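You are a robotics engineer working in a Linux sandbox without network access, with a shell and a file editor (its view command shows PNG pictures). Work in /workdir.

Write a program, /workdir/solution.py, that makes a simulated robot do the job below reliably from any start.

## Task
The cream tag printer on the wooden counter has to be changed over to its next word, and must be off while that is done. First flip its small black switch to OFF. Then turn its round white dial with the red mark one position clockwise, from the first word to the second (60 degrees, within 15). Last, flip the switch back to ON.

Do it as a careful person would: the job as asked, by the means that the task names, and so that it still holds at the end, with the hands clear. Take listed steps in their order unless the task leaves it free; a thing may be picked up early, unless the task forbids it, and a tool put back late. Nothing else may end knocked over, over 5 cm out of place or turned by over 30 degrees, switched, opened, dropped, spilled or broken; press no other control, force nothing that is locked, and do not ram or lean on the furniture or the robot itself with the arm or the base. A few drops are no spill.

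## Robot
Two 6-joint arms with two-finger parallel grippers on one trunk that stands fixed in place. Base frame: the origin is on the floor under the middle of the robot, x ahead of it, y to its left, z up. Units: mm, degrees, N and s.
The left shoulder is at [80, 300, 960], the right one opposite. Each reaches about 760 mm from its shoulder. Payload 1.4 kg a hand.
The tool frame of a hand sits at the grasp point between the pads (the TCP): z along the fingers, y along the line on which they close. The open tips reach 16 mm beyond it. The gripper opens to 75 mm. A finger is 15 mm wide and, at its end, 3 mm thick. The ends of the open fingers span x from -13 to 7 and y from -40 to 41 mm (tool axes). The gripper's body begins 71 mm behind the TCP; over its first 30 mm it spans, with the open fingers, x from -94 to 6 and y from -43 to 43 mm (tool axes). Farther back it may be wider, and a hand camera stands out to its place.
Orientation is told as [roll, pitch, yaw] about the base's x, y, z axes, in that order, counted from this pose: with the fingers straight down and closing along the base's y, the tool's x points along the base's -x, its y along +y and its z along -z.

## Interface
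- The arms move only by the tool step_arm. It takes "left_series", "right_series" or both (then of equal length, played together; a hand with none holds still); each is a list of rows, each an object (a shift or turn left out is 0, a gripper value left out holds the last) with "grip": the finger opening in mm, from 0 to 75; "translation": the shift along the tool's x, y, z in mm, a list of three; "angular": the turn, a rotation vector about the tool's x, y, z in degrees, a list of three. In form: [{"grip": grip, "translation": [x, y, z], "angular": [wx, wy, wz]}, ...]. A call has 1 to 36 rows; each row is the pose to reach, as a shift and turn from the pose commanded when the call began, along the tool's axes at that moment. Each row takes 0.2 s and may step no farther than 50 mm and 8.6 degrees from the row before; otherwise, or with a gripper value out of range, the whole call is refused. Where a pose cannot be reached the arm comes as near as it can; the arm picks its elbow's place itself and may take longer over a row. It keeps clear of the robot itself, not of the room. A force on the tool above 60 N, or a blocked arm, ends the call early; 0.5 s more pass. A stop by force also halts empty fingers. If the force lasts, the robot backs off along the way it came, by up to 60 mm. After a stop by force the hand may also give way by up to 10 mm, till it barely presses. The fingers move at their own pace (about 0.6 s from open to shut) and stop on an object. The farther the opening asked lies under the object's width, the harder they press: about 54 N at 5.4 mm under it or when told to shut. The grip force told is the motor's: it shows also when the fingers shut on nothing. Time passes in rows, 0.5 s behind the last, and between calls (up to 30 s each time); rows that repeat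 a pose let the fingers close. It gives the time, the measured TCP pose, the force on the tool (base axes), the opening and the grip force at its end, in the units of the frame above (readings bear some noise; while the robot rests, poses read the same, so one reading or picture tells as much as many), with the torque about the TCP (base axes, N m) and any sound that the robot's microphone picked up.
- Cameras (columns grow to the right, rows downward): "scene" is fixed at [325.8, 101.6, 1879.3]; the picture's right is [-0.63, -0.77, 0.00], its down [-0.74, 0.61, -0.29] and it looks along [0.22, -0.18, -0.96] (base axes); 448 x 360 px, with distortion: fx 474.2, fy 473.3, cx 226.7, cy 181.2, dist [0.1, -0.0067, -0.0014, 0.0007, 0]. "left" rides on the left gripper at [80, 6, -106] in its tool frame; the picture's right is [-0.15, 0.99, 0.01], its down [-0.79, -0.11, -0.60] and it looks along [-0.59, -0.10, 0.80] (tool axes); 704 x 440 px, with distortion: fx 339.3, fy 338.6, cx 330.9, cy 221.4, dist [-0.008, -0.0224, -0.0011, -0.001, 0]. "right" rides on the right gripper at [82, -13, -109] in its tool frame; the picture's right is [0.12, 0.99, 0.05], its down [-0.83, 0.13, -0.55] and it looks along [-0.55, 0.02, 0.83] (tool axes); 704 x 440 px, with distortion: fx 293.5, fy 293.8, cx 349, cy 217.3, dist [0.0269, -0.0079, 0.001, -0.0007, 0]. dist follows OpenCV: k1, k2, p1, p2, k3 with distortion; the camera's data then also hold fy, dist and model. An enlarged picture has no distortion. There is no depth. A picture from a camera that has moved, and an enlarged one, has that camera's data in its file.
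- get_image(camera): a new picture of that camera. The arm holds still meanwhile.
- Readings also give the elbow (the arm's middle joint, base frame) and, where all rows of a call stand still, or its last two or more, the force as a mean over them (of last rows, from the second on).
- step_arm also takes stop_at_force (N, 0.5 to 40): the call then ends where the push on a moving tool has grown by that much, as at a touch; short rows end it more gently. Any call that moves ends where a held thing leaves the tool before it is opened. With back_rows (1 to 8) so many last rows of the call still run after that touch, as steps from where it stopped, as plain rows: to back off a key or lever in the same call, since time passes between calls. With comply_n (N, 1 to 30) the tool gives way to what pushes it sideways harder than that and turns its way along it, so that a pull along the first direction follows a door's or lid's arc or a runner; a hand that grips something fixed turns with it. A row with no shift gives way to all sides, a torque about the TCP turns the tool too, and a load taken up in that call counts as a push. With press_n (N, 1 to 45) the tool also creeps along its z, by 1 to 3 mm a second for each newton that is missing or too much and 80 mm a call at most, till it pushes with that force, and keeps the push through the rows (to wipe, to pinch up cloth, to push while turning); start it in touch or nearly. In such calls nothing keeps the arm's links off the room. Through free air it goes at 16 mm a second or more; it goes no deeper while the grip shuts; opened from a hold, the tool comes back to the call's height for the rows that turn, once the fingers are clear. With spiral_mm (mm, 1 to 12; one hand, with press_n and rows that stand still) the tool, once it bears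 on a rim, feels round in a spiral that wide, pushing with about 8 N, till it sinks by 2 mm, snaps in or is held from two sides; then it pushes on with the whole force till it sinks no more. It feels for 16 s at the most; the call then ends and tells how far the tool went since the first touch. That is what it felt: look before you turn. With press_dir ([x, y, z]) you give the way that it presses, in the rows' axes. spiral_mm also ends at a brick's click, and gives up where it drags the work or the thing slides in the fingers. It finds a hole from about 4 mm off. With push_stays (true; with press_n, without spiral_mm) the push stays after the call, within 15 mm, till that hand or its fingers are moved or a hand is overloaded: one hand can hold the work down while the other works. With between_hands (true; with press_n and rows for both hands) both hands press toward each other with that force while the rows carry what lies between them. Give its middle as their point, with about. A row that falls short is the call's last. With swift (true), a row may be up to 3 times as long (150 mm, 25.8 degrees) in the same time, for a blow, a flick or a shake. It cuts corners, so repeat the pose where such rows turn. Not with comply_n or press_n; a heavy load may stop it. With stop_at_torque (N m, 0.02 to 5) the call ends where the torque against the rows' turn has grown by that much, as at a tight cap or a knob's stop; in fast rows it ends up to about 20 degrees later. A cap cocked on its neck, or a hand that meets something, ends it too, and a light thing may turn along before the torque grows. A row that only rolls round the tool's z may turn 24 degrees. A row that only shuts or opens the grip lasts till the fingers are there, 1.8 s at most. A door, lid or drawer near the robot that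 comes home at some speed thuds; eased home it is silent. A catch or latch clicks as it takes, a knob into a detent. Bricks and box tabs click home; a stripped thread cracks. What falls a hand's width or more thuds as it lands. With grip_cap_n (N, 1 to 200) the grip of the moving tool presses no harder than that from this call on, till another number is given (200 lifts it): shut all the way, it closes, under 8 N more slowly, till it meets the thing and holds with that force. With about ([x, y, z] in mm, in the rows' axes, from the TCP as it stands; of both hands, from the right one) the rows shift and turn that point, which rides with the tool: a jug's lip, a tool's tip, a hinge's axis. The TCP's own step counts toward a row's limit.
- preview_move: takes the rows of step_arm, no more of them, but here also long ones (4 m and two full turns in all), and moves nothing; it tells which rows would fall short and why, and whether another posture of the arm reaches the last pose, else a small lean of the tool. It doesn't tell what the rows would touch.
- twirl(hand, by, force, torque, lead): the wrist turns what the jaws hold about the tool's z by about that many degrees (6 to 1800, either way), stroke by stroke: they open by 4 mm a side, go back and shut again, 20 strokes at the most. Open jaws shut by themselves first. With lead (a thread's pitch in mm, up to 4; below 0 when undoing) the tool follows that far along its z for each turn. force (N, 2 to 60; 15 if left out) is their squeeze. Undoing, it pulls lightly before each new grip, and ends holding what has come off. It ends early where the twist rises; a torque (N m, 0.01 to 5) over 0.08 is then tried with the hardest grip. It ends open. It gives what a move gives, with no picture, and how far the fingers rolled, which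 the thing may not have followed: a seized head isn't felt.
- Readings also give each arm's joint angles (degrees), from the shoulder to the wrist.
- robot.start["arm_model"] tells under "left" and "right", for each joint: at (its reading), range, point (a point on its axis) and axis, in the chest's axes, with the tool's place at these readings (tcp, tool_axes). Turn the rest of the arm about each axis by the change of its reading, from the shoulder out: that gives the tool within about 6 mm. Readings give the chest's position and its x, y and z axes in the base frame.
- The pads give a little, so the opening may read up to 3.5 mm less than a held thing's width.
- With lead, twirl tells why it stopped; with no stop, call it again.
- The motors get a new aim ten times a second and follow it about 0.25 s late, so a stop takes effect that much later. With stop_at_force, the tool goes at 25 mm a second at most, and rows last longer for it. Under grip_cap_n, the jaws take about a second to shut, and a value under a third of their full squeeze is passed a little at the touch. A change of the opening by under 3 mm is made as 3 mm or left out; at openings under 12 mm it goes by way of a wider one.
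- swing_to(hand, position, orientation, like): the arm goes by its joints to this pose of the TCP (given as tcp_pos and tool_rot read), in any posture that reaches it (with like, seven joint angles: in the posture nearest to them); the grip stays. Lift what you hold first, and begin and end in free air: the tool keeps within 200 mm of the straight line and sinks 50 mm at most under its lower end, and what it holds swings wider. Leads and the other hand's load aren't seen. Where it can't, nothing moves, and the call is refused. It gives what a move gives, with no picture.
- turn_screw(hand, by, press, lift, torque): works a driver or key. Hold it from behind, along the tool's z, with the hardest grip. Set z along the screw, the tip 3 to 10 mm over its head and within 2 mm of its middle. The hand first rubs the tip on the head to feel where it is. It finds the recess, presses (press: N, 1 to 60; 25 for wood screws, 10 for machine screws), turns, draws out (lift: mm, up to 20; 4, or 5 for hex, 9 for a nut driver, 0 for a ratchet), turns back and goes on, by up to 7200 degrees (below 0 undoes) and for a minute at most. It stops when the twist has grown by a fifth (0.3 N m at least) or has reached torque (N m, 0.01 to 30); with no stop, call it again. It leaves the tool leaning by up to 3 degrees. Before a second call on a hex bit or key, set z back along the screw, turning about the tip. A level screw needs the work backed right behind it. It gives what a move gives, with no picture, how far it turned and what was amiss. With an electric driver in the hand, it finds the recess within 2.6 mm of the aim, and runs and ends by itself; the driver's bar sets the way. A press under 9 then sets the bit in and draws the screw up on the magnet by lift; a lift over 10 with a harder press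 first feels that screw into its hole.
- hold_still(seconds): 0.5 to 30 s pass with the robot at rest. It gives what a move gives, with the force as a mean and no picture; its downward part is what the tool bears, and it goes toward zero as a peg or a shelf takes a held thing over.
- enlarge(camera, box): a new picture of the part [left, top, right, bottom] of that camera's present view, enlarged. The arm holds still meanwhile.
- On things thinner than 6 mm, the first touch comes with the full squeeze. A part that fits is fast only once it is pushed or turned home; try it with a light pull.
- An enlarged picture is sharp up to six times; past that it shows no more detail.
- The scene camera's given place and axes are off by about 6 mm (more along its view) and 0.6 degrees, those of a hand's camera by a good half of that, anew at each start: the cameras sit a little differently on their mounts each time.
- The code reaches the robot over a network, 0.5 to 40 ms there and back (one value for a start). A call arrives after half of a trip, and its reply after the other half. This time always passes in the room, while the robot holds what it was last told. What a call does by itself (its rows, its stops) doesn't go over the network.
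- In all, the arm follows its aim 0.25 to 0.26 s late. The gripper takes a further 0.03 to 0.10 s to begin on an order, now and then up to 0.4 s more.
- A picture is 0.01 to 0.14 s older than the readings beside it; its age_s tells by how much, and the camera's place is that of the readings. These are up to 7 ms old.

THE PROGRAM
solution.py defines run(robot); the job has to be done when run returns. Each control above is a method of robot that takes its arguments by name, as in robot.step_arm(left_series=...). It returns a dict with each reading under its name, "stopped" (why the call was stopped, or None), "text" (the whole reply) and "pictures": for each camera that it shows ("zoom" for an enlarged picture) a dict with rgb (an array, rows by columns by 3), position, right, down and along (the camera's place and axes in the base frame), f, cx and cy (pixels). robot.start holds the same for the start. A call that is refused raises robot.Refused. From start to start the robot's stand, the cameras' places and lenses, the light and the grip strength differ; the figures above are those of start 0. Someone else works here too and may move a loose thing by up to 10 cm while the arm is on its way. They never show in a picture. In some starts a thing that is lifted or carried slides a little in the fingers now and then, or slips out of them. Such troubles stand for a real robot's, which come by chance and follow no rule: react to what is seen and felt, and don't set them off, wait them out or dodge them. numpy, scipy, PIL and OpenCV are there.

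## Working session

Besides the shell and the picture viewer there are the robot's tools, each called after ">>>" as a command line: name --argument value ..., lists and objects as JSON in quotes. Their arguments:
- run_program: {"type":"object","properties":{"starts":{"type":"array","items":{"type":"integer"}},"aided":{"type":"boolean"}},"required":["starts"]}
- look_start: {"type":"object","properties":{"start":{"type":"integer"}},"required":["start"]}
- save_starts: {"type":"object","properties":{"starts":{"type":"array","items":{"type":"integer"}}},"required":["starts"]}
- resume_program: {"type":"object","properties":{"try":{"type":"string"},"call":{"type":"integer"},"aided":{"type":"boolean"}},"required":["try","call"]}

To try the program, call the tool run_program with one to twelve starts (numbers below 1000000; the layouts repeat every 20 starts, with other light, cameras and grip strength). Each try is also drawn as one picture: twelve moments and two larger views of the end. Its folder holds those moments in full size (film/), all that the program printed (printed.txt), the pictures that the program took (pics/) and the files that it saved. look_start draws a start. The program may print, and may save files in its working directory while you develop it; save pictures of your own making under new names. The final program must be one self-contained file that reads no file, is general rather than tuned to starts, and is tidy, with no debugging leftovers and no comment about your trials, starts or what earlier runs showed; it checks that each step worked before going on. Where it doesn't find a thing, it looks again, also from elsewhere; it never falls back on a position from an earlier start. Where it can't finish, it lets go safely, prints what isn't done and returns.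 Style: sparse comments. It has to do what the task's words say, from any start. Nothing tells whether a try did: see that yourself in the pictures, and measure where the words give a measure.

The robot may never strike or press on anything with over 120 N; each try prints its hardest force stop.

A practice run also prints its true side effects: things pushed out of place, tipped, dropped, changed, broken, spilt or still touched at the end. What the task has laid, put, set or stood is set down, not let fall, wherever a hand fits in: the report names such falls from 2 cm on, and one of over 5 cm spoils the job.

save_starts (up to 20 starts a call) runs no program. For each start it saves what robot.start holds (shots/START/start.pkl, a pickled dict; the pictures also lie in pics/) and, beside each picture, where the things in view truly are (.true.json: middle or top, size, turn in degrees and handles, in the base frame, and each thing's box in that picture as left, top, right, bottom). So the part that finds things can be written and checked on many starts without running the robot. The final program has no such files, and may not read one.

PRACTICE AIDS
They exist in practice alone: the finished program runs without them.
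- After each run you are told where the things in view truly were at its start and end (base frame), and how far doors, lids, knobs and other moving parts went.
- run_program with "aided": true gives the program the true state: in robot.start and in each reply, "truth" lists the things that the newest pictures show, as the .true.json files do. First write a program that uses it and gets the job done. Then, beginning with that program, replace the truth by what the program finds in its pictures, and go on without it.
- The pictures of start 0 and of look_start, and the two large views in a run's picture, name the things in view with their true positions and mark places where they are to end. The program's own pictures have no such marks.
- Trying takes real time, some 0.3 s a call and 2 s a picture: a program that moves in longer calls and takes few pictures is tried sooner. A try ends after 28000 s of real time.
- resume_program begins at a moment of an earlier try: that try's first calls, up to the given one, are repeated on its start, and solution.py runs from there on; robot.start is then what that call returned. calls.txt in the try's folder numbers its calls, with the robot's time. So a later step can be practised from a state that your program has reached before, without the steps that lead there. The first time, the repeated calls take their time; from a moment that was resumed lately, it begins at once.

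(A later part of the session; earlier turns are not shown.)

View /workdir/dev/m1.png

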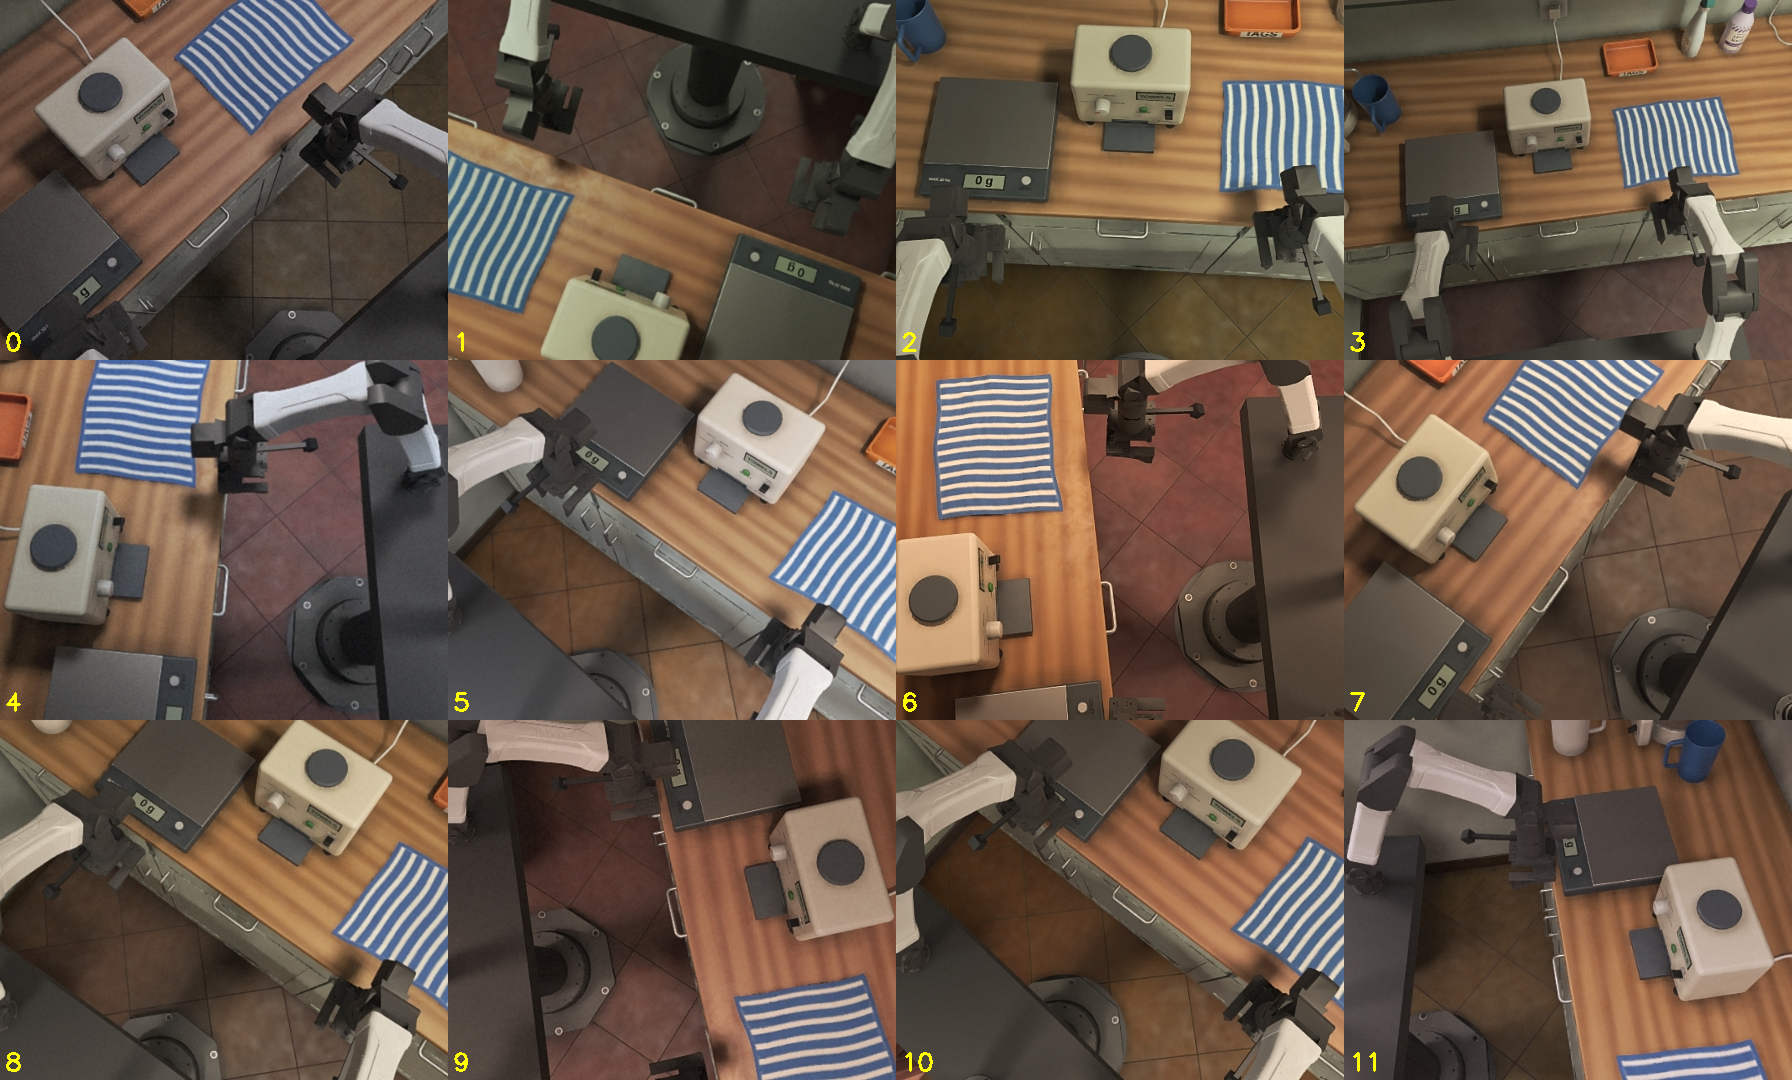

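View /workdir/dev/m2.png

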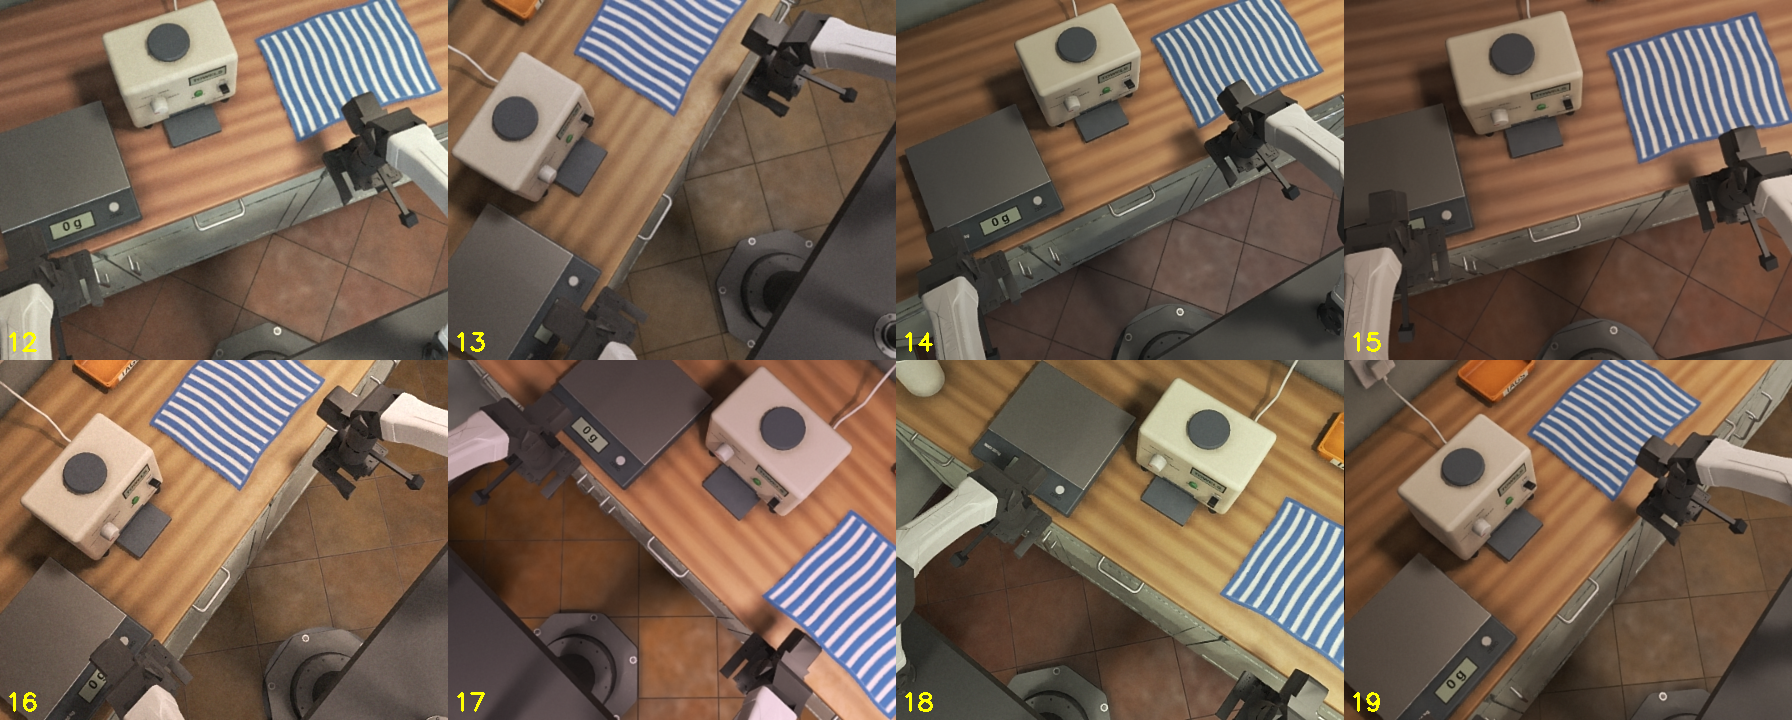

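```bash
cd /workdir; python3 -c "
import json,numpy as np,pickle
for i in range(20):
    t=json.load(open(f'/workdir/shots/{i}/pics/000_scene.true.json'))
    d={o['name']:o for o in t['things']}
    s=d.get('tag printer switch',{});k=d.get('tag printer word dial',{});p=d.get('tag printer',{});b=d.get('tag printer print button',{})
    print(i,s.get('pivot'),s.get('handles'),s.get('now'),k.get('pivot'),k.get('handles'),k.get('axis'),k.get('now'),b.get('centre'),p.get('centre'),p.get('size'),p.get('foot_top_z'), d.get('laundry scale',{}).get('foot_top_z'))
from scipy.spatial.transform import Rotation as R
R0=np.diag([-1,1,-1.])
for i in range(20):
    s=pickle.load(open(f'shots/{i}/start.pkl','rb'))
    for h in ['left','right']:
        Rt=R.from_euler('xyz',s[h+'_tool_rot'],degrees=True).as_matrix()@R0
        p=s['pictures'][h]
        print(i,h,(Rt.T@(p['position']-s[h+'_tcp_pos'])).round(0),(Rt.T@p['along']).round(2),(Rt.T@p['right']).round(2),p['f'],p['cx'],p['cy'],p['rgb'].shape,p['dist'],p['model'], s[h+'_tcp_pos'])
"
```

```text
0 [733.0, -68.0, 961.0] [[715.0, -70.0, 970.0]] 50.0 [722.0, 66.0, 986.0] [[706.0, 65.0, 986.0]] [1.0, 0.08, 0.0] 0.0 [725.0, -17.0, 966.0] None None None [881.0, 921.0]
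1 [754.0, -86.0, 954.0] [[736.0, -85.0, 963.0]] 50.0 [760.0, 49.0, 979.0] [[744.0, 50.0, 979.0]] [1.0, -0.05, 0.0] 0.0 [753.0, -34.0, 959.0] None None None [874.0, 914.0]
2 [711.0, -91.0, 958.0] [[693.0, -89.0, 966.0]] 50.0 [726.0, 43.0, 983.0] [[710.0, 45.0, 983.0]] [0.99, -0.11, 0.0] 0.0 [714.0, -39.0, 963.0] None None None [878.0, 918.0]
3 [706.0, -71.0, 964.0] [[687.0, -71.0, 973.0]] 50.0 [704.0, 64.0, 989.0] [[688.0, 64.0, 989.0]] [1.0, 0.01, 0.0] 0.0 [701.0, -19.0, 969.0] None None None [884.0, 924.0]
4 [699.0, -172.0, 953.0] [[681.0, -170.0, 962.0]] 50.0 [711.0, -37.0, 978.0] [[695.0, -36.0, 978.0]] [1.0, -0.09, 0.0] 0.0 [700.0, -120.0, 958.0] [744.0, -96.0, 964.0] [230.0, 205.0, 182.0] [873.0, 1055.0] [873.0, 913.0]
5 [709.0, -62.0, 956.0] [[691.0, -63.0, 964.0]] 50.0 [702.0, 73.0, 981.0] [[686.0, 72.0, 981.0]] [1.0, 0.05, 0.0] 0.0 [703.0, -10.0, 961.0] None None None [876.0, 916.0]
6 [721.0, -14.0, 961.0] [[703.0, -16.0, 969.0]] 50.0 [707.0, 120.0, 986.0] [[691.0, 118.0, 986.0]] [0.99, 0.1, 0.0] 0.0 [712.0, 37.0, 966.0] None None None [881.0, 921.0]
7 [714.0, -60.0, 958.0] [[696.0, -59.0, 967.0]] 50.0 [723.0, 75.0, 983.0] [[707.0, 76.0, 983.0]] [1.0, -0.06, 0.0] 0.0 [714.0, -8.0, 963.0] None None None [878.0, 918.0]
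8 [726.0, -71.0, 962.0] [[707.0, -71.0, 970.0]] 50.0 [731.0, 64.0, 987.0] [[715.0, 64.0, 987.0]] [1.0, -0.04, 0.0] 0.0 [724.0, -19.0, 967.0] None None None [882.0, 922.0]
9 [710.0, -32.0, 967.0] [[692.0, -33.0, 976.0]] 50.0 [705.0, 103.0, 992.0] [[689.0, 102.0, 992.0]] [1.0, 0.04, 0.0] 0.0 [705.0, 19.0, 972.0] None None None [887.0, 927.0]
10 [679.0, -31.0, 952.0] [[661.0, -32.0, 960.0]] 50.0 [669.0, 104.0, 977.0] [[654.0, 103.0, 977.0]] [1.0, 0.07, 0.0] 0.0 [672.0, 21.0, 957.0] [711.0, 51.0, 963.0] [230.0, 205.0, 182.0] [872.0, 1054.0] [872.0, 912.0]
11 [719.0, 7.0, 955.0] [[701.0, 5.0, 963.0]] 50.0 [705.0, 142.0, 980.0] [[689.0, 140.0, 980.0]] [0.99, 0.1, 0.0] 0.0 [710.0, 59.0, 960.0] [748.0, 91.0, 966.0] [230.0, 205.0, 182.0] [875.0, 1057.0] [875.0, 915.0]
12 [698.0, -114.0, 969.0] [[680.0, -113.0, 977.0]] 50.0 [701.0, 21.0, 994.0] [[685.0, 22.0, 994.0]] [1.0, -0.02, 0.0] 0.0 [696.0, -62.0, 974.0] None None None [889.0, 929.0]
13 [720.0, -2.0, 964.0] [[702.0, -3.0, 973.0]] 50.0 [712.0, 133.0, 989.0] [[696.0, 132.0, 989.0]] [1.0, 0.05, 0.0] 0.0 [713.0, 50.0, 969.0] None None None [884.0, 924.0]
14 [697.0, -162.0, 955.0] [[678.0, -161.0, 963.0]] 50.0 [703.0, -27.0, 980.0] [[687.0, -27.0, 980.0]] [1.0, -0.05, 0.0] 0.0 [696.0, -110.0, 960.0] [738.0, -84.0, 966.0] [230.0, 205.0, 182.0] [875.0, 1057.0] [875.0, 915.0]
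15 [693.0, -37.0, 959.0] [[675.0, -39.0, 968.0]] 50.0 [683.0, 97.0, 984.0] [[667.0, 96.0, 984.0]] [1.0, 0.07, 0.0] 0.0 [686.0, 14.0, 964.0] [725.0, 45.0, 970.0] [230.0, 205.0, 182.0] [879.0, 1061.0] [879.0, 919.0]
16 [713.0, 13.0, 953.0] [[695.0, 11.0, 961.0]] 50.0 [699.0, 147.0, 978.0] [[683.0, 145.0, 978.0]] [0.99, 0.1, 0.0] 0.0 [704.0, 64.0, 958.0] [742.0, 96.0, 964.0] [230.0, 205.0, 182.0] [873.0, 1055.0] [873.0, 913.0]
17 [705.0, -88.0, 969.0] [[687.0, -88.0, 977.0]] 50.0 [705.0, 47.0, 994.0] [[689.0, 47.0, 994.0]] [1.0, -0.01, 0.0] 0.0 [702.0, -36.0, 974.0] None None None [889.0, 929.0]
18 [726.0, -5.0, 967.0] [[708.0, -6.0, 975.0]] 50.0 [718.0, 130.0, 992.0] [[702.0, 129.0, 992.0]] [1.0, 0.05, 0.0] 0.0 [719.0, 47.0, 972.0] None None None [887.0, 927.0]
19 [708.0, -153.0, 963.0] [[690.0, -153.0, 972.0]] 50.0 [713.0, -19.0, 988.0] [[697.0, -18.0, 988.0]] [1.0, -0.04, 0.0] 0.0 [707.0, -101.0, 968.0] None None None [883.0, 923.0]
0 left [  81.    6. -106.] [-0.59 -0.1   0.8 ] [-0.15  0.99  0.02] 339.3 330.9 221.4 (440, 704, 3) [-0.008  -0.0224 -0.0011 -0.001   0.    ] radial [397.1, 299.5, 885.7]
0 right [  82.  -14. -108.] [-0.55  0.02  0.83] [0.12 0.99 0.05] 293.5 349.0 217.3 (440, 704, 3) [ 0.0269 -0.0079  0.001  -0.0007  0.    ] radial [397.8, -297.0, 884.2]
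1 left [  87.    9. -107.] [-0.54 -0.09  0.84] [-0.13  0.99  0.01] 323.9 370.8 221.7 (440, 704, 3) [ 0.0337 -0.0255  0.0008  0.0004  0.    ] radial [399.1, 299.5, 884.8]
1 right [  81.   -7. -105.] [-0.59  0.02  0.81] [ 0.    1.   -0.03] 329.7 360.0 214.1 (440, 704, 3) [ 0.0204 -0.0142 -0.001   0.0009  0.    ] radial [398.9, -299.4, 884.2]
2 left [  83.   11. -107.] [-0.59 -0.11  0.8 ] [-0.12  0.99  0.05] 301.4 344.8 217.5 (440, 704, 3) [0.0062 0.0035 0.0009 0.0002 0.    ] radial [397.4, 301.0, 885.6]
2 right [  82.   -6. -108.] [-0.55  0.04  0.83] [ 0.01  1.   -0.05] 306.8 355.6 207.0 (440, 704, 3) [ 0.0606 -0.0158  0.0016  0.0004  0.    ] radial [396.7, -301.1, 884.3]
3 left [  86.    7. -106.] [-0.57 -0.12  0.82] [-0.2   0.98  0.01] 288.7 352.9 215.8 (440, 704, 3) [ 0.0147  0.004   0.0017 -0.0005  0.    ] radial [393.4, 297.5, 893.2]
3 right [  77.   -3. -105.] [-0.61  0.02  0.79] [0.13 0.99 0.07] 302.9 361.8 220.4 (440, 704, 3) [0.0142 0.0036 0.0002 0.003  0.    ] radial [396.6, -302.7, 884.2]
4 left [  77.   13. -106.] [-0.58 -0.    0.82] [-0.08  1.   -0.05] 334.5 344.5 225.1 (440, 704, 3) [ 0.0119  0.0113 -0.0003 -0.0001  0.    ] radial [392.9, 299.7, 890.5]
4 right [  80.  -11. -108.] [-0.68 -0.    0.74] [-0.01  1.   -0.01] 331.1 361.0 207.1 (440, 704, 3) [-0.0093  0.0015  0.0016  0.0009  0.    ] radial [398.5, -303.2, 884.5]
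5 left [  80.    6. -109.] [-0.56 -0.01  0.83] [-0.1   0.99 -0.06] 316.3 344.2 226.0 (440, 704, 3) [-0.0019  0.0144  0.0001  0.0009  0.    ] radial [399.0, 299.7, 885.3]
5 right [  81.  -12. -111.] [-0.59  0.06  0.8 ] [0.11 0.99 0.01] 304.9 349.6 213.0 (440, 704, 3) [ 0.018  -0.012   0.0005 -0.0004  0.    ] radial [396.5, -299.7, 884.9]
6 left [  89.    7. -110.] [-0.55 -0.03  0.84] [-0.15  0.99 -0.07] 268.2 333.4 213.5 (440, 704, 3) [ 0.0605 -0.0094  0.0018  0.0012  0.    ] radial [397.5, 300.1, 886.3]
6 right [  80.   -9. -107.] [-0.62  0.12  0.78] [0.21 0.98 0.02] 282.0 338.6 219.0 (440, 704, 3) [ 0.0637 -0.0263 -0.0013 -0.0006  0.    ] radial [397.0, -300.6, 884.3]
7 left [  88.    3. -108.] [-0.64 -0.13  0.76] [-0.2   0.98 -0.  ] 317.3 347.9 214.0 (440, 704, 3) [-0.0093  0.0003  0.0006 -0.0001  0.    ] radial [396.1, 300.8, 885.1]
7 right [  82.  -10. -110.] [-0.58  0.08  0.81] [ 0.1   1.   -0.02] 310.2 351.0 220.2 (440, 704, 3) [ 0.0001  0.0069  0.0008 -0.0013  0.    ] radial [397.7, -298.3, 884.3]
8 left [  83.   10. -105.] [-0.63 -0.13  0.77] [-0.09  0.99  0.09] 302.5 352.2 215.3 (440, 704, 3) [ 0.0142 -0.01    0.0007 -0.0008  0.    ] radial [397.8, 299.7, 885.6]
8 right [  79.  -13. -108.] [-0.57 -0.01  0.82] [0.13 0.99 0.1 ] 330.1 354.9 221.2 (440, 704, 3) [ 0.021  -0.0142 -0.0012  0.0002  0.    ] radial [398.9, -296.9, 884.3]
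9 left [  78.    4. -106.] [-0.67 -0.07  0.74] [-0.06  1.    0.04] 327.0 368.7 221.3 (440, 704, 3) [ 0.0016  0.0068 -0.0006  0.0006  0.    ] radial [397.0, 299.7, 884.5]
9 right [  84.  -15. -110.] [-0.56  0.07  0.82] [0.18 0.98 0.04] 313.1 345.3 219.3 (440, 704, 3) [-0.0111  0.0107  0.     -0.0018  0.    ] radial [396.7, -301.6, 884.1]
10 left [  84.   14. -107.] [-0.67 -0.04  0.74] [-0.09  1.   -0.03] 291.6 335.2 207.7 (440, 704, 3) [0.0063 0.0022 0.0001 0.0004 0.    ] radial [398.9, 300.9, 885.9]
10 right [  81.   -9. -109.] [-0.55  0.11  0.83] [ 0.19  0.98 -0.  ] 302.4 344.2 213.2 (440, 704, 3) [-0.0123  0.0062  0.0002  0.0001  0.    ] radial [397.5, -301.4, 884.8]
11 left [  90.    8. -110.] [-0.55 -0.05  0.83] [-0.13  0.99 -0.03] 298.9 333.1 209.1 (440, 704, 3) [ 0.0009 -0.009   0.0011  0.0004  0.    ] radial [397.2, 299.4, 885.2]
11 right [  80.  -14. -110.] [-0.6   0.03  0.8 ] [0.14 0.99 0.06] 309.2 373.1 220.1 (440, 704, 3) [ 0.0162  0.0015 -0.0023  0.0017  0.    ] radial [395.0, -300.2, 885.2]
12 left [  89.   13. -109.] [-0.56 -0.06  0.83] [-0.07  1.    0.03] 268.4 370.1 218.6 (440, 704, 3) [ 0.0371 -0.0016  0.0018 -0.0003  0.    ] radial [396.5, 302.3, 885.4]
12 right [  85.   -7. -108.] [-0.65  0.03  0.76] [ 0.    1.   -0.04] 342.3 347.8 223.9 (440, 704, 3) [-0.0023 -0.0035  0.0006 -0.0009  0.    ] radial [397.1, -302.0, 884.2]
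13 left [  77.    3. -105.] [-0.62 -0.13  0.78] [-0.14  0.99  0.05] 283.9 349.6 220.9 (440, 704, 3) [ 0.0456 -0.0159 -0.0012  0.0016  0.    ] radial [397.7, 300.4, 885.5]
13 right [  90.   -4. -109.] [-0.58  0.01  0.81] [0.1  0.99 0.07] 307.2 360.0 223.5 (440, 704, 3) [-0.002  -0.0036 -0.0014 -0.0005  0.    ] radial [397.3, -297.3, 884.2]
14 left [  83.   12. -108.] [-0.66 -0.05  0.75] [-0.1   1.   -0.01] 296.4 350.3 228.2 (440, 704, 3) [0.0023 0.0063 0.     0.0002 0.    ] radial [398.0, 300.0, 885.2]
14 right [  78.   -4. -107.] [-0.56  0.02  0.83] [ 0.02  1.   -0.02] 315.6 338.8 218.8 (440, 704, 3) [ 0.0494 -0.0034  0.0003 -0.0003  0.    ] radial [397.6, -299.3, 884.3]
15 left [  85.    2. -108.] [-0.65 -0.1   0.76] [-0.05  1.    0.08] 302.6 352.0 206.8 (440, 704, 3) [ 0.0214 -0.0022  0.0008 -0.      0.    ] radial [399.3, 300.5, 886.5]
15 right [  85.   -6. -107.] [-0.6   0.05  0.8 ] [0.16 0.99 0.05] 305.2 341.3 214.2 (440, 704, 3) [ 0.0202  0.0082 -0.0008  0.0008  0.    ] radial [397.4, -299.4, 885.1]
16 left [  86.    2. -108.] [-0.62 -0.02  0.78] [-0.11  0.99 -0.06] 284.3 349.2 225.5 (440, 704, 3) [ 0.0578 -0.0156  0.0006  0.001   0.    ] radial [394.1, 297.5, 888.3]
16 right [  85.  -11. -106.] [-0.61  0.03  0.79] [ 0.04  1.   -0.01] 326.8 343.6 224.8 (440, 704, 3) [0.0025 0.0047 0.0001 0.0001 0.    ] radial [397.9, -299.4, 884.5]
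17 left [  90.   11. -109.] [-0.55 -0.03  0.83] [-0.13  0.99 -0.05] 288.7 354.1 217.7 (440, 704, 3) [ 0.0049 -0.      0.001   0.0004  0.    ] radial [396.8, 300.7, 886.4]
17 right [  78.   -5. -106.] [-0.59 -0.    0.81] [0.11 0.99 0.08] 289.6 346.7 221.3 (440, 704, 3) [-0.0118 -0.005  -0.0002  0.0001  0.    ] radial [397.9, -299.7, 885.3]
18 left [  83.   12. -108.] [-0.63 -0.07  0.77] [-0.18  0.98 -0.06] 279.8 350.3 217.1 (440, 704, 3) [ 0.0275  0.0001  0.0005 -0.0016  0.    ] radial [398.9, 300.2, 884.5]
18 right [  82.   -8. -107.] [-0.55  0.1   0.83] [0.21 0.98 0.02] 342.4 354.2 226.0 (440, 704, 3) [-0.0022 -0.0007  0.0003  0.0007  0.    ] radial [393.4, -299.0, 884.2]
19 left [  90.    3. -108.] [-0.6  -0.04  0.8 ] [-0.09  1.   -0.02] 296.5 354.5 224.3 (440, 704, 3) [ 0.0289 -0.0194 -0.0008 -0.0014  0.    ] radial [397.4, 302.4, 885.9]
19 right [  85.   -5. -109.] [-0.67  0.03  0.74] [0.14 0.99 0.09] 305.8 345.5 224.1 (440, 704, 3) [ 0.0579 -0.0181  0.0014  0.0012  0.    ] radial [397.7, -302.8, 884.4]
```

```bash
cd /workdir; cat > dev/kin.py <<'E'
import numpy as np,pickle
from scipy.spatial.transform import Rotation as R
from scipy.optimize import least_squares
s=pickle.load(open('/workdir/shots/0/start.pkl','rb'))
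def fk(h,q,pts=False):
    m=s['arm_model'][h]; T=np.eye(4); P=[]
    for i in range(7):
        a=np.array(m['axis'][i]);p=np.array(m['point'][i])
        P.append(T[:3,:3]@p+T[:3,3]+[0,0,960])
        r=R.from_rotvec(a*np.radians(q[i]-m['at'][i])).as_matrix()
        A=np.eye(4);A[:3,:3]=r;A[:3,3]=p-r@p;T=T@A
    p=T[:3,:3]@m['tcp']+T[:3,3]+[0,0,960]; Rt=T[:3,:3]@np.array(m['tool_axes']).T
    return (p,Rt,np.array(P)) if pts else (p,Rt)
def ik(h,p,Rt):
    m=s['arm_model'][h]
    def f(q):
        a,b=fk(h,q); return np.r_[a-p,200*R.from_matrix(b@Rt.T).as_rotvec(),q[2]]
    r=least_squares(f,[0,60,0,70,-30,90,0])
    return r.x,np.linalg.norm(r.fun)
def ori(yaw,pitch,roll):
    B=np.array([[0,0,1],[0,1,0],[-1,0,0.]])
    return R.from_euler('ZYX',[yaw,pitch,roll],degrees=True).as_matrix()@B
if __name__=='__main__':
    np.set_printoptions(suppress=True,precision=0,linewidth=200)
    for h,p,o in [('right',[740,-85,950],(-3,0,90)),('right',[740,-85,950],(-3,0,-90)),('right',[700,11,950],(6,0,90)),('right',[700,11,950],(6,0,-90)),('right',[700,11,950],(20,10,-90)),('right',[700,11,950],(6,15,90)),
      ('left',[750,50,979],(-3,0,-110)),('left',[750,50,979],(-3,0,-40)),('left',[750,50,979],(-3,0,40)),('left',[750,50,979],(-3,0,110)),('left',[700,-37,979],(-5,0,-110)),('left',[700,-37,979],(-5,0,-40)),('left',[700,-37,979],(-5,0,100)),
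      ('right',[560,-80,1000],(0,0,90)),('left',[560,80,1000],(0,0,-90))]:
        q,e=ik(h,np.array(p,float),ori(*o)); _,Rt,P=fk(h,q,True)
        print(h,p,o,q,round(e,1),'cam',p+Rt@[82,0,-108],'wr',P[4],P[5],P[6])
E
python3 dev/kin.py
```

```text
right [740, -85, 950] (-3, 0, 90) [ 19.  62.   0.  73. -46. 112.  90.] 0.0 cam [636.   3. 950.] wr [ 502. -145.  950.] [ 572. -120.  990.] [ 607. -122.  950.]
right [740, -85, 950] (-3, 0, -90) [ 27.  72.   0.  52. -35. 120. -90.] 0.0 cam [ 628. -161.  950.] wr [510. -66. 950.] [576. -32. 989.] [611. -34. 950.]
right [700, 11, 950] (6, 0, 90) [ 28.  62.   0.  74. -46. 112.  90.] 0.0 cam [584.  81. 950.] wr [474. -84. 950.] [539. -50. 990.] [574. -46. 950.]
right [700, 11, 950] (6, 0, -90) [ 36.  71.   0.  54. -36. 120. -90.] 0.0 cam [601. -82. 950.] wr [470.  -6. 950.] [530.  37. 989.] [565.  41. 950.]
right [700, 11, 950] (20, 10, -90) [ 32.  61.  -0.  65. -26. 102. -88.] 0.0 cam [ 628. -102.  969.] wr [469. -42. 992.] [ 537.    0. 1018.] [564.   8. 973.]
right [700, 11, 950] (6, 15, 90) [ 27.  56.  -0.  69. -19. 111.  96.] 0.0 cam [588.  82. 978.] wr [ 482.  -82. 1014.] [ 555.  -45. 1031.] [579. -46. 984.]
left [750, 50, 979] (-3, 0, -110) [ 21.  65.  -0.  63. -39. 108. 110.] 0.0 cam [ 638.  -21. 1007.] wr [517. 126. 964.] [ 586.  100. 1003.] [621.  98. 964.]
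left [750, 50, 979] (-3, 0, -40) [ 22.  61.   0.  59. -31. 109.  40.] 0.0 cam [639.   3. 916.] wr [ 517.  115. 1013.] [ 585.   87. 1052.] [ 621.   85. 1013.]
left [750, 50, 979] (-3, 0, 40) [ 27.  68.  -0.  45. -24. 114. -40.] 0.0 cam [645. 108. 916.] wr [ 517.   64. 1013.] [ 582.   30. 1052.] [ 618.   29. 1013.]
left [750, 50, 979] (-3, 0, 110) [  28.   75.   -0.   43.  -28.  115. -110.] 0.0 cam [ 646.  133. 1007.] wr [517.  53. 964.] [ 582.   17. 1003.] [617.  16. 964.]
left [700, -37, 979] (-5, 0, -110) [ 30.  63.  -0.  68. -41. 115. 110.] 0.0 cam [ 586. -104. 1007.] wr [474.  56. 964.] [ 538.   19. 1003.] [573.  16. 964.]
left [700, -37, 979] (-5, 0, -40) [ 32.  59.   0.  63. -33. 117.  40.] 0.0 cam [588. -80. 916.] wr [ 474.   45. 1013.] [ 537.    6. 1052.] [ 572.    3. 1013.]
left [700, -37, 979] (-5, 0, 100) [  38.   76.   -0.   41.  -26.  123. -100.] 0.0 cam [599.  53. 993.] wr [472. -20. 971.] [ 531.  -66. 1011.] [566. -69. 971.]
right [560, -80, 1000] (0, 0, 90) [ 28.  28.   0. 127. -64. 118.  90.] 0.0 cam [ 452.    2. 1000.] wr [ 328. -159. 1000.] [ 394. -124. 1040.] [ 429. -124. 1000.]
left [560, 80, 1000] (0, 0, -90) [ 28.  28.   0. 127. -64. 118.  90.] 0.0 cam [ 452.   -2. 1000.] wr [ 328.  159. 1000.] [ 394.  124. 1040.] [ 429.  124. 1000.]
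```

```bash
cd /workdir; cat > dev/base.py <<'E'
import pickle
import numpy as np
from scipy.spatial.transform import Rotation as Rot
np.set_printoptions(suppress=True, precision=1, linewidth=200)
DOWN = np.diag([-1.0, 1.0, -1.0])
AHEAD = np.array([[0, 0, 1], [0, 1, 0], [-1, 0, 0.0]])
def ori(yaw, pitch, roll):
    return Rot.from_euler('ZYX', [yaw, pitch, roll], degrees=True).as_matrix() @ AHEAD
LOG = []
class Arm:
    def __init__(s, robot, side):
        s.robot, s.side = robot, side
        s.read(robot.start)
        s.cp, s.cR = s.p.copy(), s.R.copy()
    def read(s, r):
        s.r = r
        s.p = np.array(r[s.side + '_tcp_pos'])
        s.R = Rot.from_euler('xyz', r[s.side + '_tool_rot'], degrees=True).as_matrix() @ DOWN
    def go(s, p, R=None, grip=None, step=30, turn=7, **kw):
        R = s.cR if R is None else R
        p = np.array(p, float)
        d = s.cR.T @ (p - s.cp); w = Rot.from_matrix(s.cR.T @ R).as_rotvec(degrees=True)
        n = int(max(1, np.ceil(np.linalg.norm(d) / step), np.ceil(np.linalg.norm(w) / turn)))
        rows = [{'translation': list(d * k / n), 'angular': list(w * k / n)} for k in range(1, n + 1)]
        if grip is not None:
            for r in rows: r['grip'] = grip
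        r = s.robot.step_arm(**{s.side + '_series': rows}, **kw)
        s.cp, s.cR = p, R
        s.read(r)
        print(s.side, 'go', p, 'err', s.p - p, Rot.from_matrix(s.R @ R.T).as_rotvec(degrees=True), 'F', r[s.side + '_force'], r[s.side + '_moment'], 'w', r[s.side + '_gripper_width'], r['stopped'], [l for l in r['text'].split('\n') if 'ound' in l], list(r['pictures']))
        return r
    def look(s, tag, box=None):
        r = s.robot.get_image(camera=s.side) if box is None else s.robot.enlarge(camera=s.side, box=box)
        LOG.append((tag, s.side, r))
        return r
def dump():
    pickle.dump(LOG, open('log.pkl', 'wb'))
E
cat dev/base.py > solution.py; cat >> solution.py <<'E'
def run(robot):
    T = {o['name']: o for o in robot.start['truth']}
    sw = np.array(T['tag printer switch']['pivot']); di = np.array(T['tag printer word dial']['pivot'])
    u = di - sw; yaw = np.degrees(np.arctan2(-u[0], u[1]))
    B = Rot.from_euler('z', yaw, degrees=True).as_matrix()
    for side, tgt, roll in (('right', sw, 90), ('left', di, -90)):
        a = Arm(robot, side)
        p0, R0 = a.cp.copy(), a.cR.copy()
        a.go(p0 + [0, 0, 120])
        a.go(p0 + [80, 0, 130], ori(0, 0, 0))
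        park = a.cp.copy()
        r = a.go(tgt + B @ [-150, 0, 30], ori(yaw, 0, roll))
        print(r['text'])
        r = a.look('far'); print(r.keys(), r['text'])
        a.go(tgt + B @ [-150, 0, 30], ori(yaw, 0, 0)); a.look('far0')
        a.go(tgt + B @ [-150, 0, 30], ori(yaw, 0, -roll)); a.look('far-')
        a.go(tgt + B @ [-70, 0, 0], ori(yaw, 0, -roll)); a.look('near-')
        a.go(tgt + B @ [-150, 0, 40], ori(yaw, 0, -roll))
        a.go(tgt + B @ [-150, 0, 40], ori(yaw, 0, 0))
        a.go(tgt + B @ [-150, 0, 40], ori(yaw, 0, roll))
        a.go(tgt + B @ [-70, 0, 0], ori(yaw, 0, roll)); a.look('near')
        r = a.look('zoom', [200, 20, 500, 300]); print(r.keys(), r['text'], {k: (v if k != 'rgb' else v.shape) for k, v in r['pictures']['zoom'].items()})
        a.go(a.cp, grip=0); a.look('shut')
        a.go(park, grip=75)
    dump()
E
```

```text
(no output)
```

>>> run_program --starts '[0]' --aided true

```text
start 0: the program ran to its end; ended at 55 s after 38 calls; force stops 0; side effects: none; picture: runs/003_start0/film.png
truly, at the start (base frame, mm): tag printer switch middle [722.0, -69.0, 966.0], turned to 50.0 degrees (shut 0.0, open 50.0); tag printer word dial middle [710.0, 65.0, 986.0], turned to 0.0 degrees (shut 0.0, open 180.0); laundry scale zero button middle [559.0, 204.0, 920.0], slid to -0.0 (shut 0.0, open 3.0); laundry scale middle [648.0, 296.0, 901.0], turned -85.0 degrees; creased tea towel middle [746.0, -360.0, 882.0], its own corners [[597.0, -194.0, 882.0], [624.0, -533.0, 882.0], [886.0, -521.0, 882.0], [859.0, -182.0, 882.0]], 100% lying open; soap drawer middle [671.0, 571.0, 754.0], slid to 0.0 (shut 0.0, open 368.0); tag printer print button middle [725.0, -17.0, 966.0], slid to -0.0 (shut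 0.0, open 3.0); tablet drawer middle [716.0, 18.0, 754.0], slid to 0.0 (shut 0.0, open 368.0)
truly, at the end (base frame, mm): tag printer switch middle [722.0, -69.0, 966.0], turned to 50.0 degrees (shut 0.0, open 50.0); tag printer word dial middle [710.0, 65.0, 986.0], turned to 0.0 degrees (shut 0.0, open 180.0); laundry scale zero button middle [559.0, 204.0, 920.0], slid to -0.0 (shut 0.0, open 3.0); laundry scale middle [648.0, 296.0, 901.0], turned -85.0 degrees; creased tea towel middle [746.0, -360.0, 882.0], its own corners [[597.0, -194.0, 882.0], [624.0, -533.0, 882.0], [886.0, -521.0, 882.0], [859.0, -182.0, 882.0]], 100% lying open; tag printer print button middle [725.0, -17.0, 966.0], slid to -0.0 (shut 0.0, open 3.0); soap drawer middle [671.0, 571.0, 754.0], slid to 0.0 (shut 0.0, open 368.0); tag printer middle [764.0, 14.0, 972.0], turned -85.0 degrees; rag drawer middle [760.0, -535.0, 754.0], slid to -0.0 (shut 0.0, open 368.0); tablet drawer middle [716.0, 18.0, 754.0], slid to 0.0 (shut 0.0, open 368.0)
truly, parts that move: tag printer switch turns from 0 (shut) to 50 (open) degrees: 50 at the start, 50 to 50 on the way, 50 at the end; tag printer word dial turns from 0 (shut) to 180 (open) degrees: 0 at the start, 0 to 0 on the way, 0 at the end; laundry scale zero button slides from 0 (shut) to 3 (open) mm: -0 at the start, -0 to -0 on the way, -0 at the end; soap drawer slides from 0 (shut) to 368 (open) mm: 0 at the start, 0 to 0 on the way, 0 at the end; tag printer print button slides from 0 (shut) to 3 (open) mm: -0 at the start, -0 to -0 on the way, -0 at the end; tablet drawer slides from 0 (shut) to 368 (open) mm: 0 at the start, 0 to 0 on the way, 0 at the end; rag drawer slides from 0 (shut) to 368 (open) mm: -0 at the start, -0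 to -0 on the way, -0 at the end
[ 0.1 -0.1 -0.1] F [-0.6, 0.3, 2.6] [-0.03, 0.1, 0.01] w 75.0 None [] []
left go [ 572.5   53.7 1016. ] err [-1.1  3.5  5.7] [-0.3 -0.5 -0.1] F [-5.6, 4.2, 2.1] [0.06, -0.09, -0.07] w 75.0 None [] []
time: 35.1
left_tcp_pos: [571.4, 57.2, 1021.7]
left_tool_rot: [-90.5, 0.3, 94.6]
left_force: [-5.6, 4.2, 2.1]
left_moment: [0.06, -0.09, -0.07]
left_gripper_width: 75.0
left_grip_force: 0.1
left_joint angles: [31.8, 28.3, 0.0, 118.8, -57.7, 126.5, 89.9]
left_elbow: [183.0, 222.8, 1192.0]
right_tcp_pos: [479.9, -297.4, 1010.9]
right_tool_rot: [89.7, -0.1, -85.6]
right_force: [2.8, 0.0, -2.5]
right_moment: [-0.03, 0.01, -0.04]
right_gripper_width: 74.3
right_grip_force: 0.1
right_joint angles: [-11.9, 6.5, 0.0, 153.8, -70.0, 73.7, 89.8]
right_elbow: [109.1, -310.1, 1222.1]
left joints allow a turn about the tool's z of: [200.0, -20.0]
chest position: [0.2, -0.0, 960.0]
chest axes: [[1.0, 0.0, 0.0], [0.0, 1.0, 0.0], [0.0, 0.0, 1.0]]
dict_keys(['stopped', 'text', 'taken', 'truth', 'pictures']) taken
left go [ 572.5   53.7 1016. ] err [-0.1  2.5  3.1] [-0.6 -0.4  0. ] F [-3.0, 2.9, -0.2] [-0.12, -0.05, 0.04] w 75.0 None [] []
left go [ 572.5   53.7 1016. ] err [0.8 2.4 5.1] [-0.6 -0.2  0.1] F [-1.8, 1.6, -1.4] [-0.11, -0.06, -0.07] w 75.0 None [] []
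left go [652.2  60.3 986. ] err [-2.1 -0.9  5.4] [-0.6 -0.5  0.3] F [-8.8, 5.7, 3.2] [-0.09, -0.08, 0.02] w 75.0 None [] []
left go [ 572.5   53.7 1026. ] err [ 2.5 -1.2 -6.3] [ 0.2  0.7 -0.1] F [6.8, -4.1, -1.9] [0.01, 0.09, -0.05] w 75.0 None [] []
left go [ 572.5   53.7 1026. ] err [ 1.1 -2.2 -5.9] [0.8 0.6 0.2] F [5.7, -4.9, -1.8] [0.01, -0.05, 0.05] w 75.0 None [] []
left go [ 572.5   53.7 1026. ] err [-0.1 -1.1  6.2] [-0.1 -0.4  0.1] F [-0.4, -0.9, 2.8] [0.12, 0.08, 0.04] w 75.0 None [] []
left go [652.2  60.3 986. ] err [-2.2  0.8  6.4] [-0.  -0.7  0.2] F [-7.7, 3.3, 2.3] [0.01, -0.09, 0.03] w 75.0 None [] []
dict_keys(['stopped', 'text', '1.56 times; it has an f, cx and cy of its own', 'truth', 'pictures']) 1.56 times; it has an f, cx and cy of its own {'position': array([551.7, -28.2, 984.9]), 'right': array([ 0. ,  0.2, -1. ]), 'down': array([-0.7,  0.7,  0.1]), 'along': array([0.7, 0.7, 0.1]), 'f': 528.1, 'cx': 320.9, 'cy': 317.9, 'age_s': 0.097, 'rgb': (442, 704, 3)}
left go [652.2  60.3 986. ] err [-1.9  0.9  6.8] [-0.1 -0.7  0.3] F [-4.4, 2.2, 1.9] [0.0, -0.04, 0.04] w 0.0 None [] []
left go [ 477.1  299.5 1015.7] err [ 2.3 -0.6 -3. ] [0.7 0.5 0.2] F [4.0, -1.0, -2.6] [0.11, -0.01, 0.06] w 75.0 None [] []
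```

```bash
cd /workdir; ls runs/003_start0 runs/003_start0/pics; grep -E "go " runs/003_start0/printed.txt; python3 -c "
import pickle,cv2,numpy as np
L=pickle.load(open('runs/003_start0/log.pkl','rb'))
for side in ['right','left']:
    ims=[]
    for t,s,r in L:
        if s!=side: continue
        im=list(r['pictures'].values())[0]['rgb'][:440,:,::-1].copy()
        im=cv2.resize(im,(704,440))
        cv2.putText(im,t,(5,30),0,0.8,(0,255,255),2); ims.append(im)
    cv2.imwrite(f'dev/{side}.png',np.vstack([np.hstack(ims[i*2:i*2+2]) for i in range(3)]))
"
```

```text
runs/003_start0:
calls.txt
film
film.png
log.pkl
pics
printed.txt
solution.py

runs/003_start0/pics:
000_left.json
000_left.png
000_right.json
000_right.png
000_scene.json
000_scene.png
005_right.json
005_right.png
007_right.json
007_right.png
010_right.json
010_right.png
012_right.json
012_right.png
018_right.json
018_right.png
019_zoom.json
019_zoom.png
022_right.json
022_right.png
028_left.json
028_left.png
031_left.json
031_left.png
033_left.json
033_left.png
035_left.json
035_left.png
042_left.json
042_left.png
043_zoom.json
043_zoom.png
045_left.json
045_left.png
right go [ 397.8 -297.  1004.2] err [-2.   0.1 -2.3] [0.1 0.3 0. ] F [-2.8, 0.2, -3.5] [0.02, -0.03, 0.01] w 75.0 None [] []
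right go [ 477.8 -297.  1014.2] err [ 0.6 -1.1  3.2] [ 0.2 -0.5 -0.1] F [0.4, -0.4, 3.2] [0.03, 0.15, 0.03] w 75.0 None [] []
right go [583.5 -80.3 991. ] err [-0.8 -0.8  0.3] [-0.3  0.3 -0.1] F [-5.1, -2.9, 1.9] [-0.04, 0.02, 0.07] w 75.0 None [] []
right go [583.5 -80.3 991. ] err [-0.1 -2.3 -4.4] [0.2 0.3 0.2] F [-4.3, -3.5, -0.5] [0.09, -0.11, 0.03] w 75.0 None [] []
right go [583.5 -80.3 991. ] err [ 1.  -2.4  1.3] [0.4 0.3 0.2] F [-2.3, -2.0, 1.9] [0.01, 0.06, 0.06] w 75.0 None [] []
right go [663.2 -73.7 961. ] err [-2.9  1.3  6.2] [ 0.7 -0.8 -0.1] F [-8.5, -3.9, 4.0] [0.07, -0.05, -0.07] w 75.0 None [] []
right go [ 583.5  -80.3 1001. ] err [ 3.3  1.5 -5.2] [0.1 0.4 0.1] F [6.7, 3.8, -2.2] [-0.02, 0.11, 0.03] w 75.0 None [] []
right go [ 583.5  -80.3 1001. ] err [ 1.   2.4 -5.2] [-0.5  0.3 -0.4] F [4.0, 2.8, -2.1] [-0.05, 0.02, -0.08] w 75.0 None [] []
right go [ 583.5  -80.3 1001. ] err [0.2 1.7 7. ] [ 0.  -0.5 -0.1] F [1.1, 0.3, 0.7] [-0.04, -0.04, -0.03] w 75.0 None [] []
right go [663.2 -73.7 961. ] err [-3.3  0.5  7.6] [-0.  -0.7 -0.2] F [-7.3, -2.1, 2.8] [0.02, -0.08, -0.04] w 75.0 None [] []
right go [663.2 -73.7 961. ] err [-2.7  0.4  6.7] [-0.  -0.7 -0.2] F [-3.4, -1.4, 2.1] [-0.01, -0.03, 0.0] w 0.0 None [] []
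right go [ 477.8 -297.  1014.2] err [ 2.7 -0.4 -2.3] [-0.2  0.1 -0.2] F [4.2, 0.1, -3.1] [-0.09, -0.05, -0.06] w 74.3 None [] []
left go [ 397.1  299.5 1005.7] err [ 0.1 -0.5 -2.2] [ 0.   0.2 -0.1] F [-3.9, -0.3, -3.1] [0.0, -0.1, -0.01] w 75.0 None [] []
left go [ 477.1  299.5 1015.7] err [1.1 0.1 2.8] [ 0.1 -0.1 -0.1] F [-0.6, 0.3, 2.6] [-0.03, 0.1, 0.01] w 75.0 None [] []
left go [ 572.5   53.7 1016. ] err [-1.1  3.5  5.7] [-0.3 -0.5 -0.1] F [-5.6, 4.2, 2.1] [0.06, -0.09, -0.07] w 75.0 None [] []
left go [ 572.5   53.7 1016. ] err [-0.1  2.5  3.1] [-0.6 -0.4  0. ] F [-3.0, 2.9, -0.2] [-0.12, -0.05, 0.04] w 75.0 None [] []
left go [ 572.5   53.7 1016. ] err [0.8 2.4 5.1] [-0.6 -0.2  0.1] F [-1.8, 1.6, -1.4] [-0.11, -0.06, -0.07] w 75.0 None [] []
left go [652.2  60.3 986. ] err [-2.1 -0.9  5.4] [-0.6 -0.5  0.3] F [-8.8, 5.7, 3.2] [-0.09, -0.08, 0.02] w 75.0 None [] []
left go [ 572.5   53.7 1026. ] err [ 2.5 -1.2 -6.3] [ 0.2  0.7 -0.1] F [6.8, -4.1, -1.9] [0.01, 0.09, -0.05] w 75.0 None [] []
left go [ 572.5   53.7 1026. ] err [ 1.1 -2.2 -5.9] [0.8 0.6 0.2] F [5.7, -4.9, -1.8] [0.01, -0.05, 0.05] w 75.0 None [] []
left go [ 572.5   53.7 1026. ] err [-0.1 -1.1  6.2] [-0.1 -0.4  0.1] F [-0.4, -0.9, 2.8] [0.12, 0.08, 0.04] w 75.0 None [] []
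left go [652.2  60.3 986. ] err [-2.2  0.8  6.4] [-0.  -0.7  0.2] F [-7.7, 3.3, 2.3] [0.01, -0.09, 0.03] w 75.0 None [] []
left go [652.2  60.3 986. ] err [-1.9  0.9  6.8] [-0.1 -0.7  0.3] F [-4.4, 2.2, 1.9] [0.0, -0.04, 0.04] w 0.0 None [] []
left go [ 477.1  299.5 1015.7] err [ 2.3 -0.6 -3. ] [0.7 0.5 0.2] F [4.0, -1.0, -2.6] [0.11, -0.01, 0.06] w 75.0 None [] []
```

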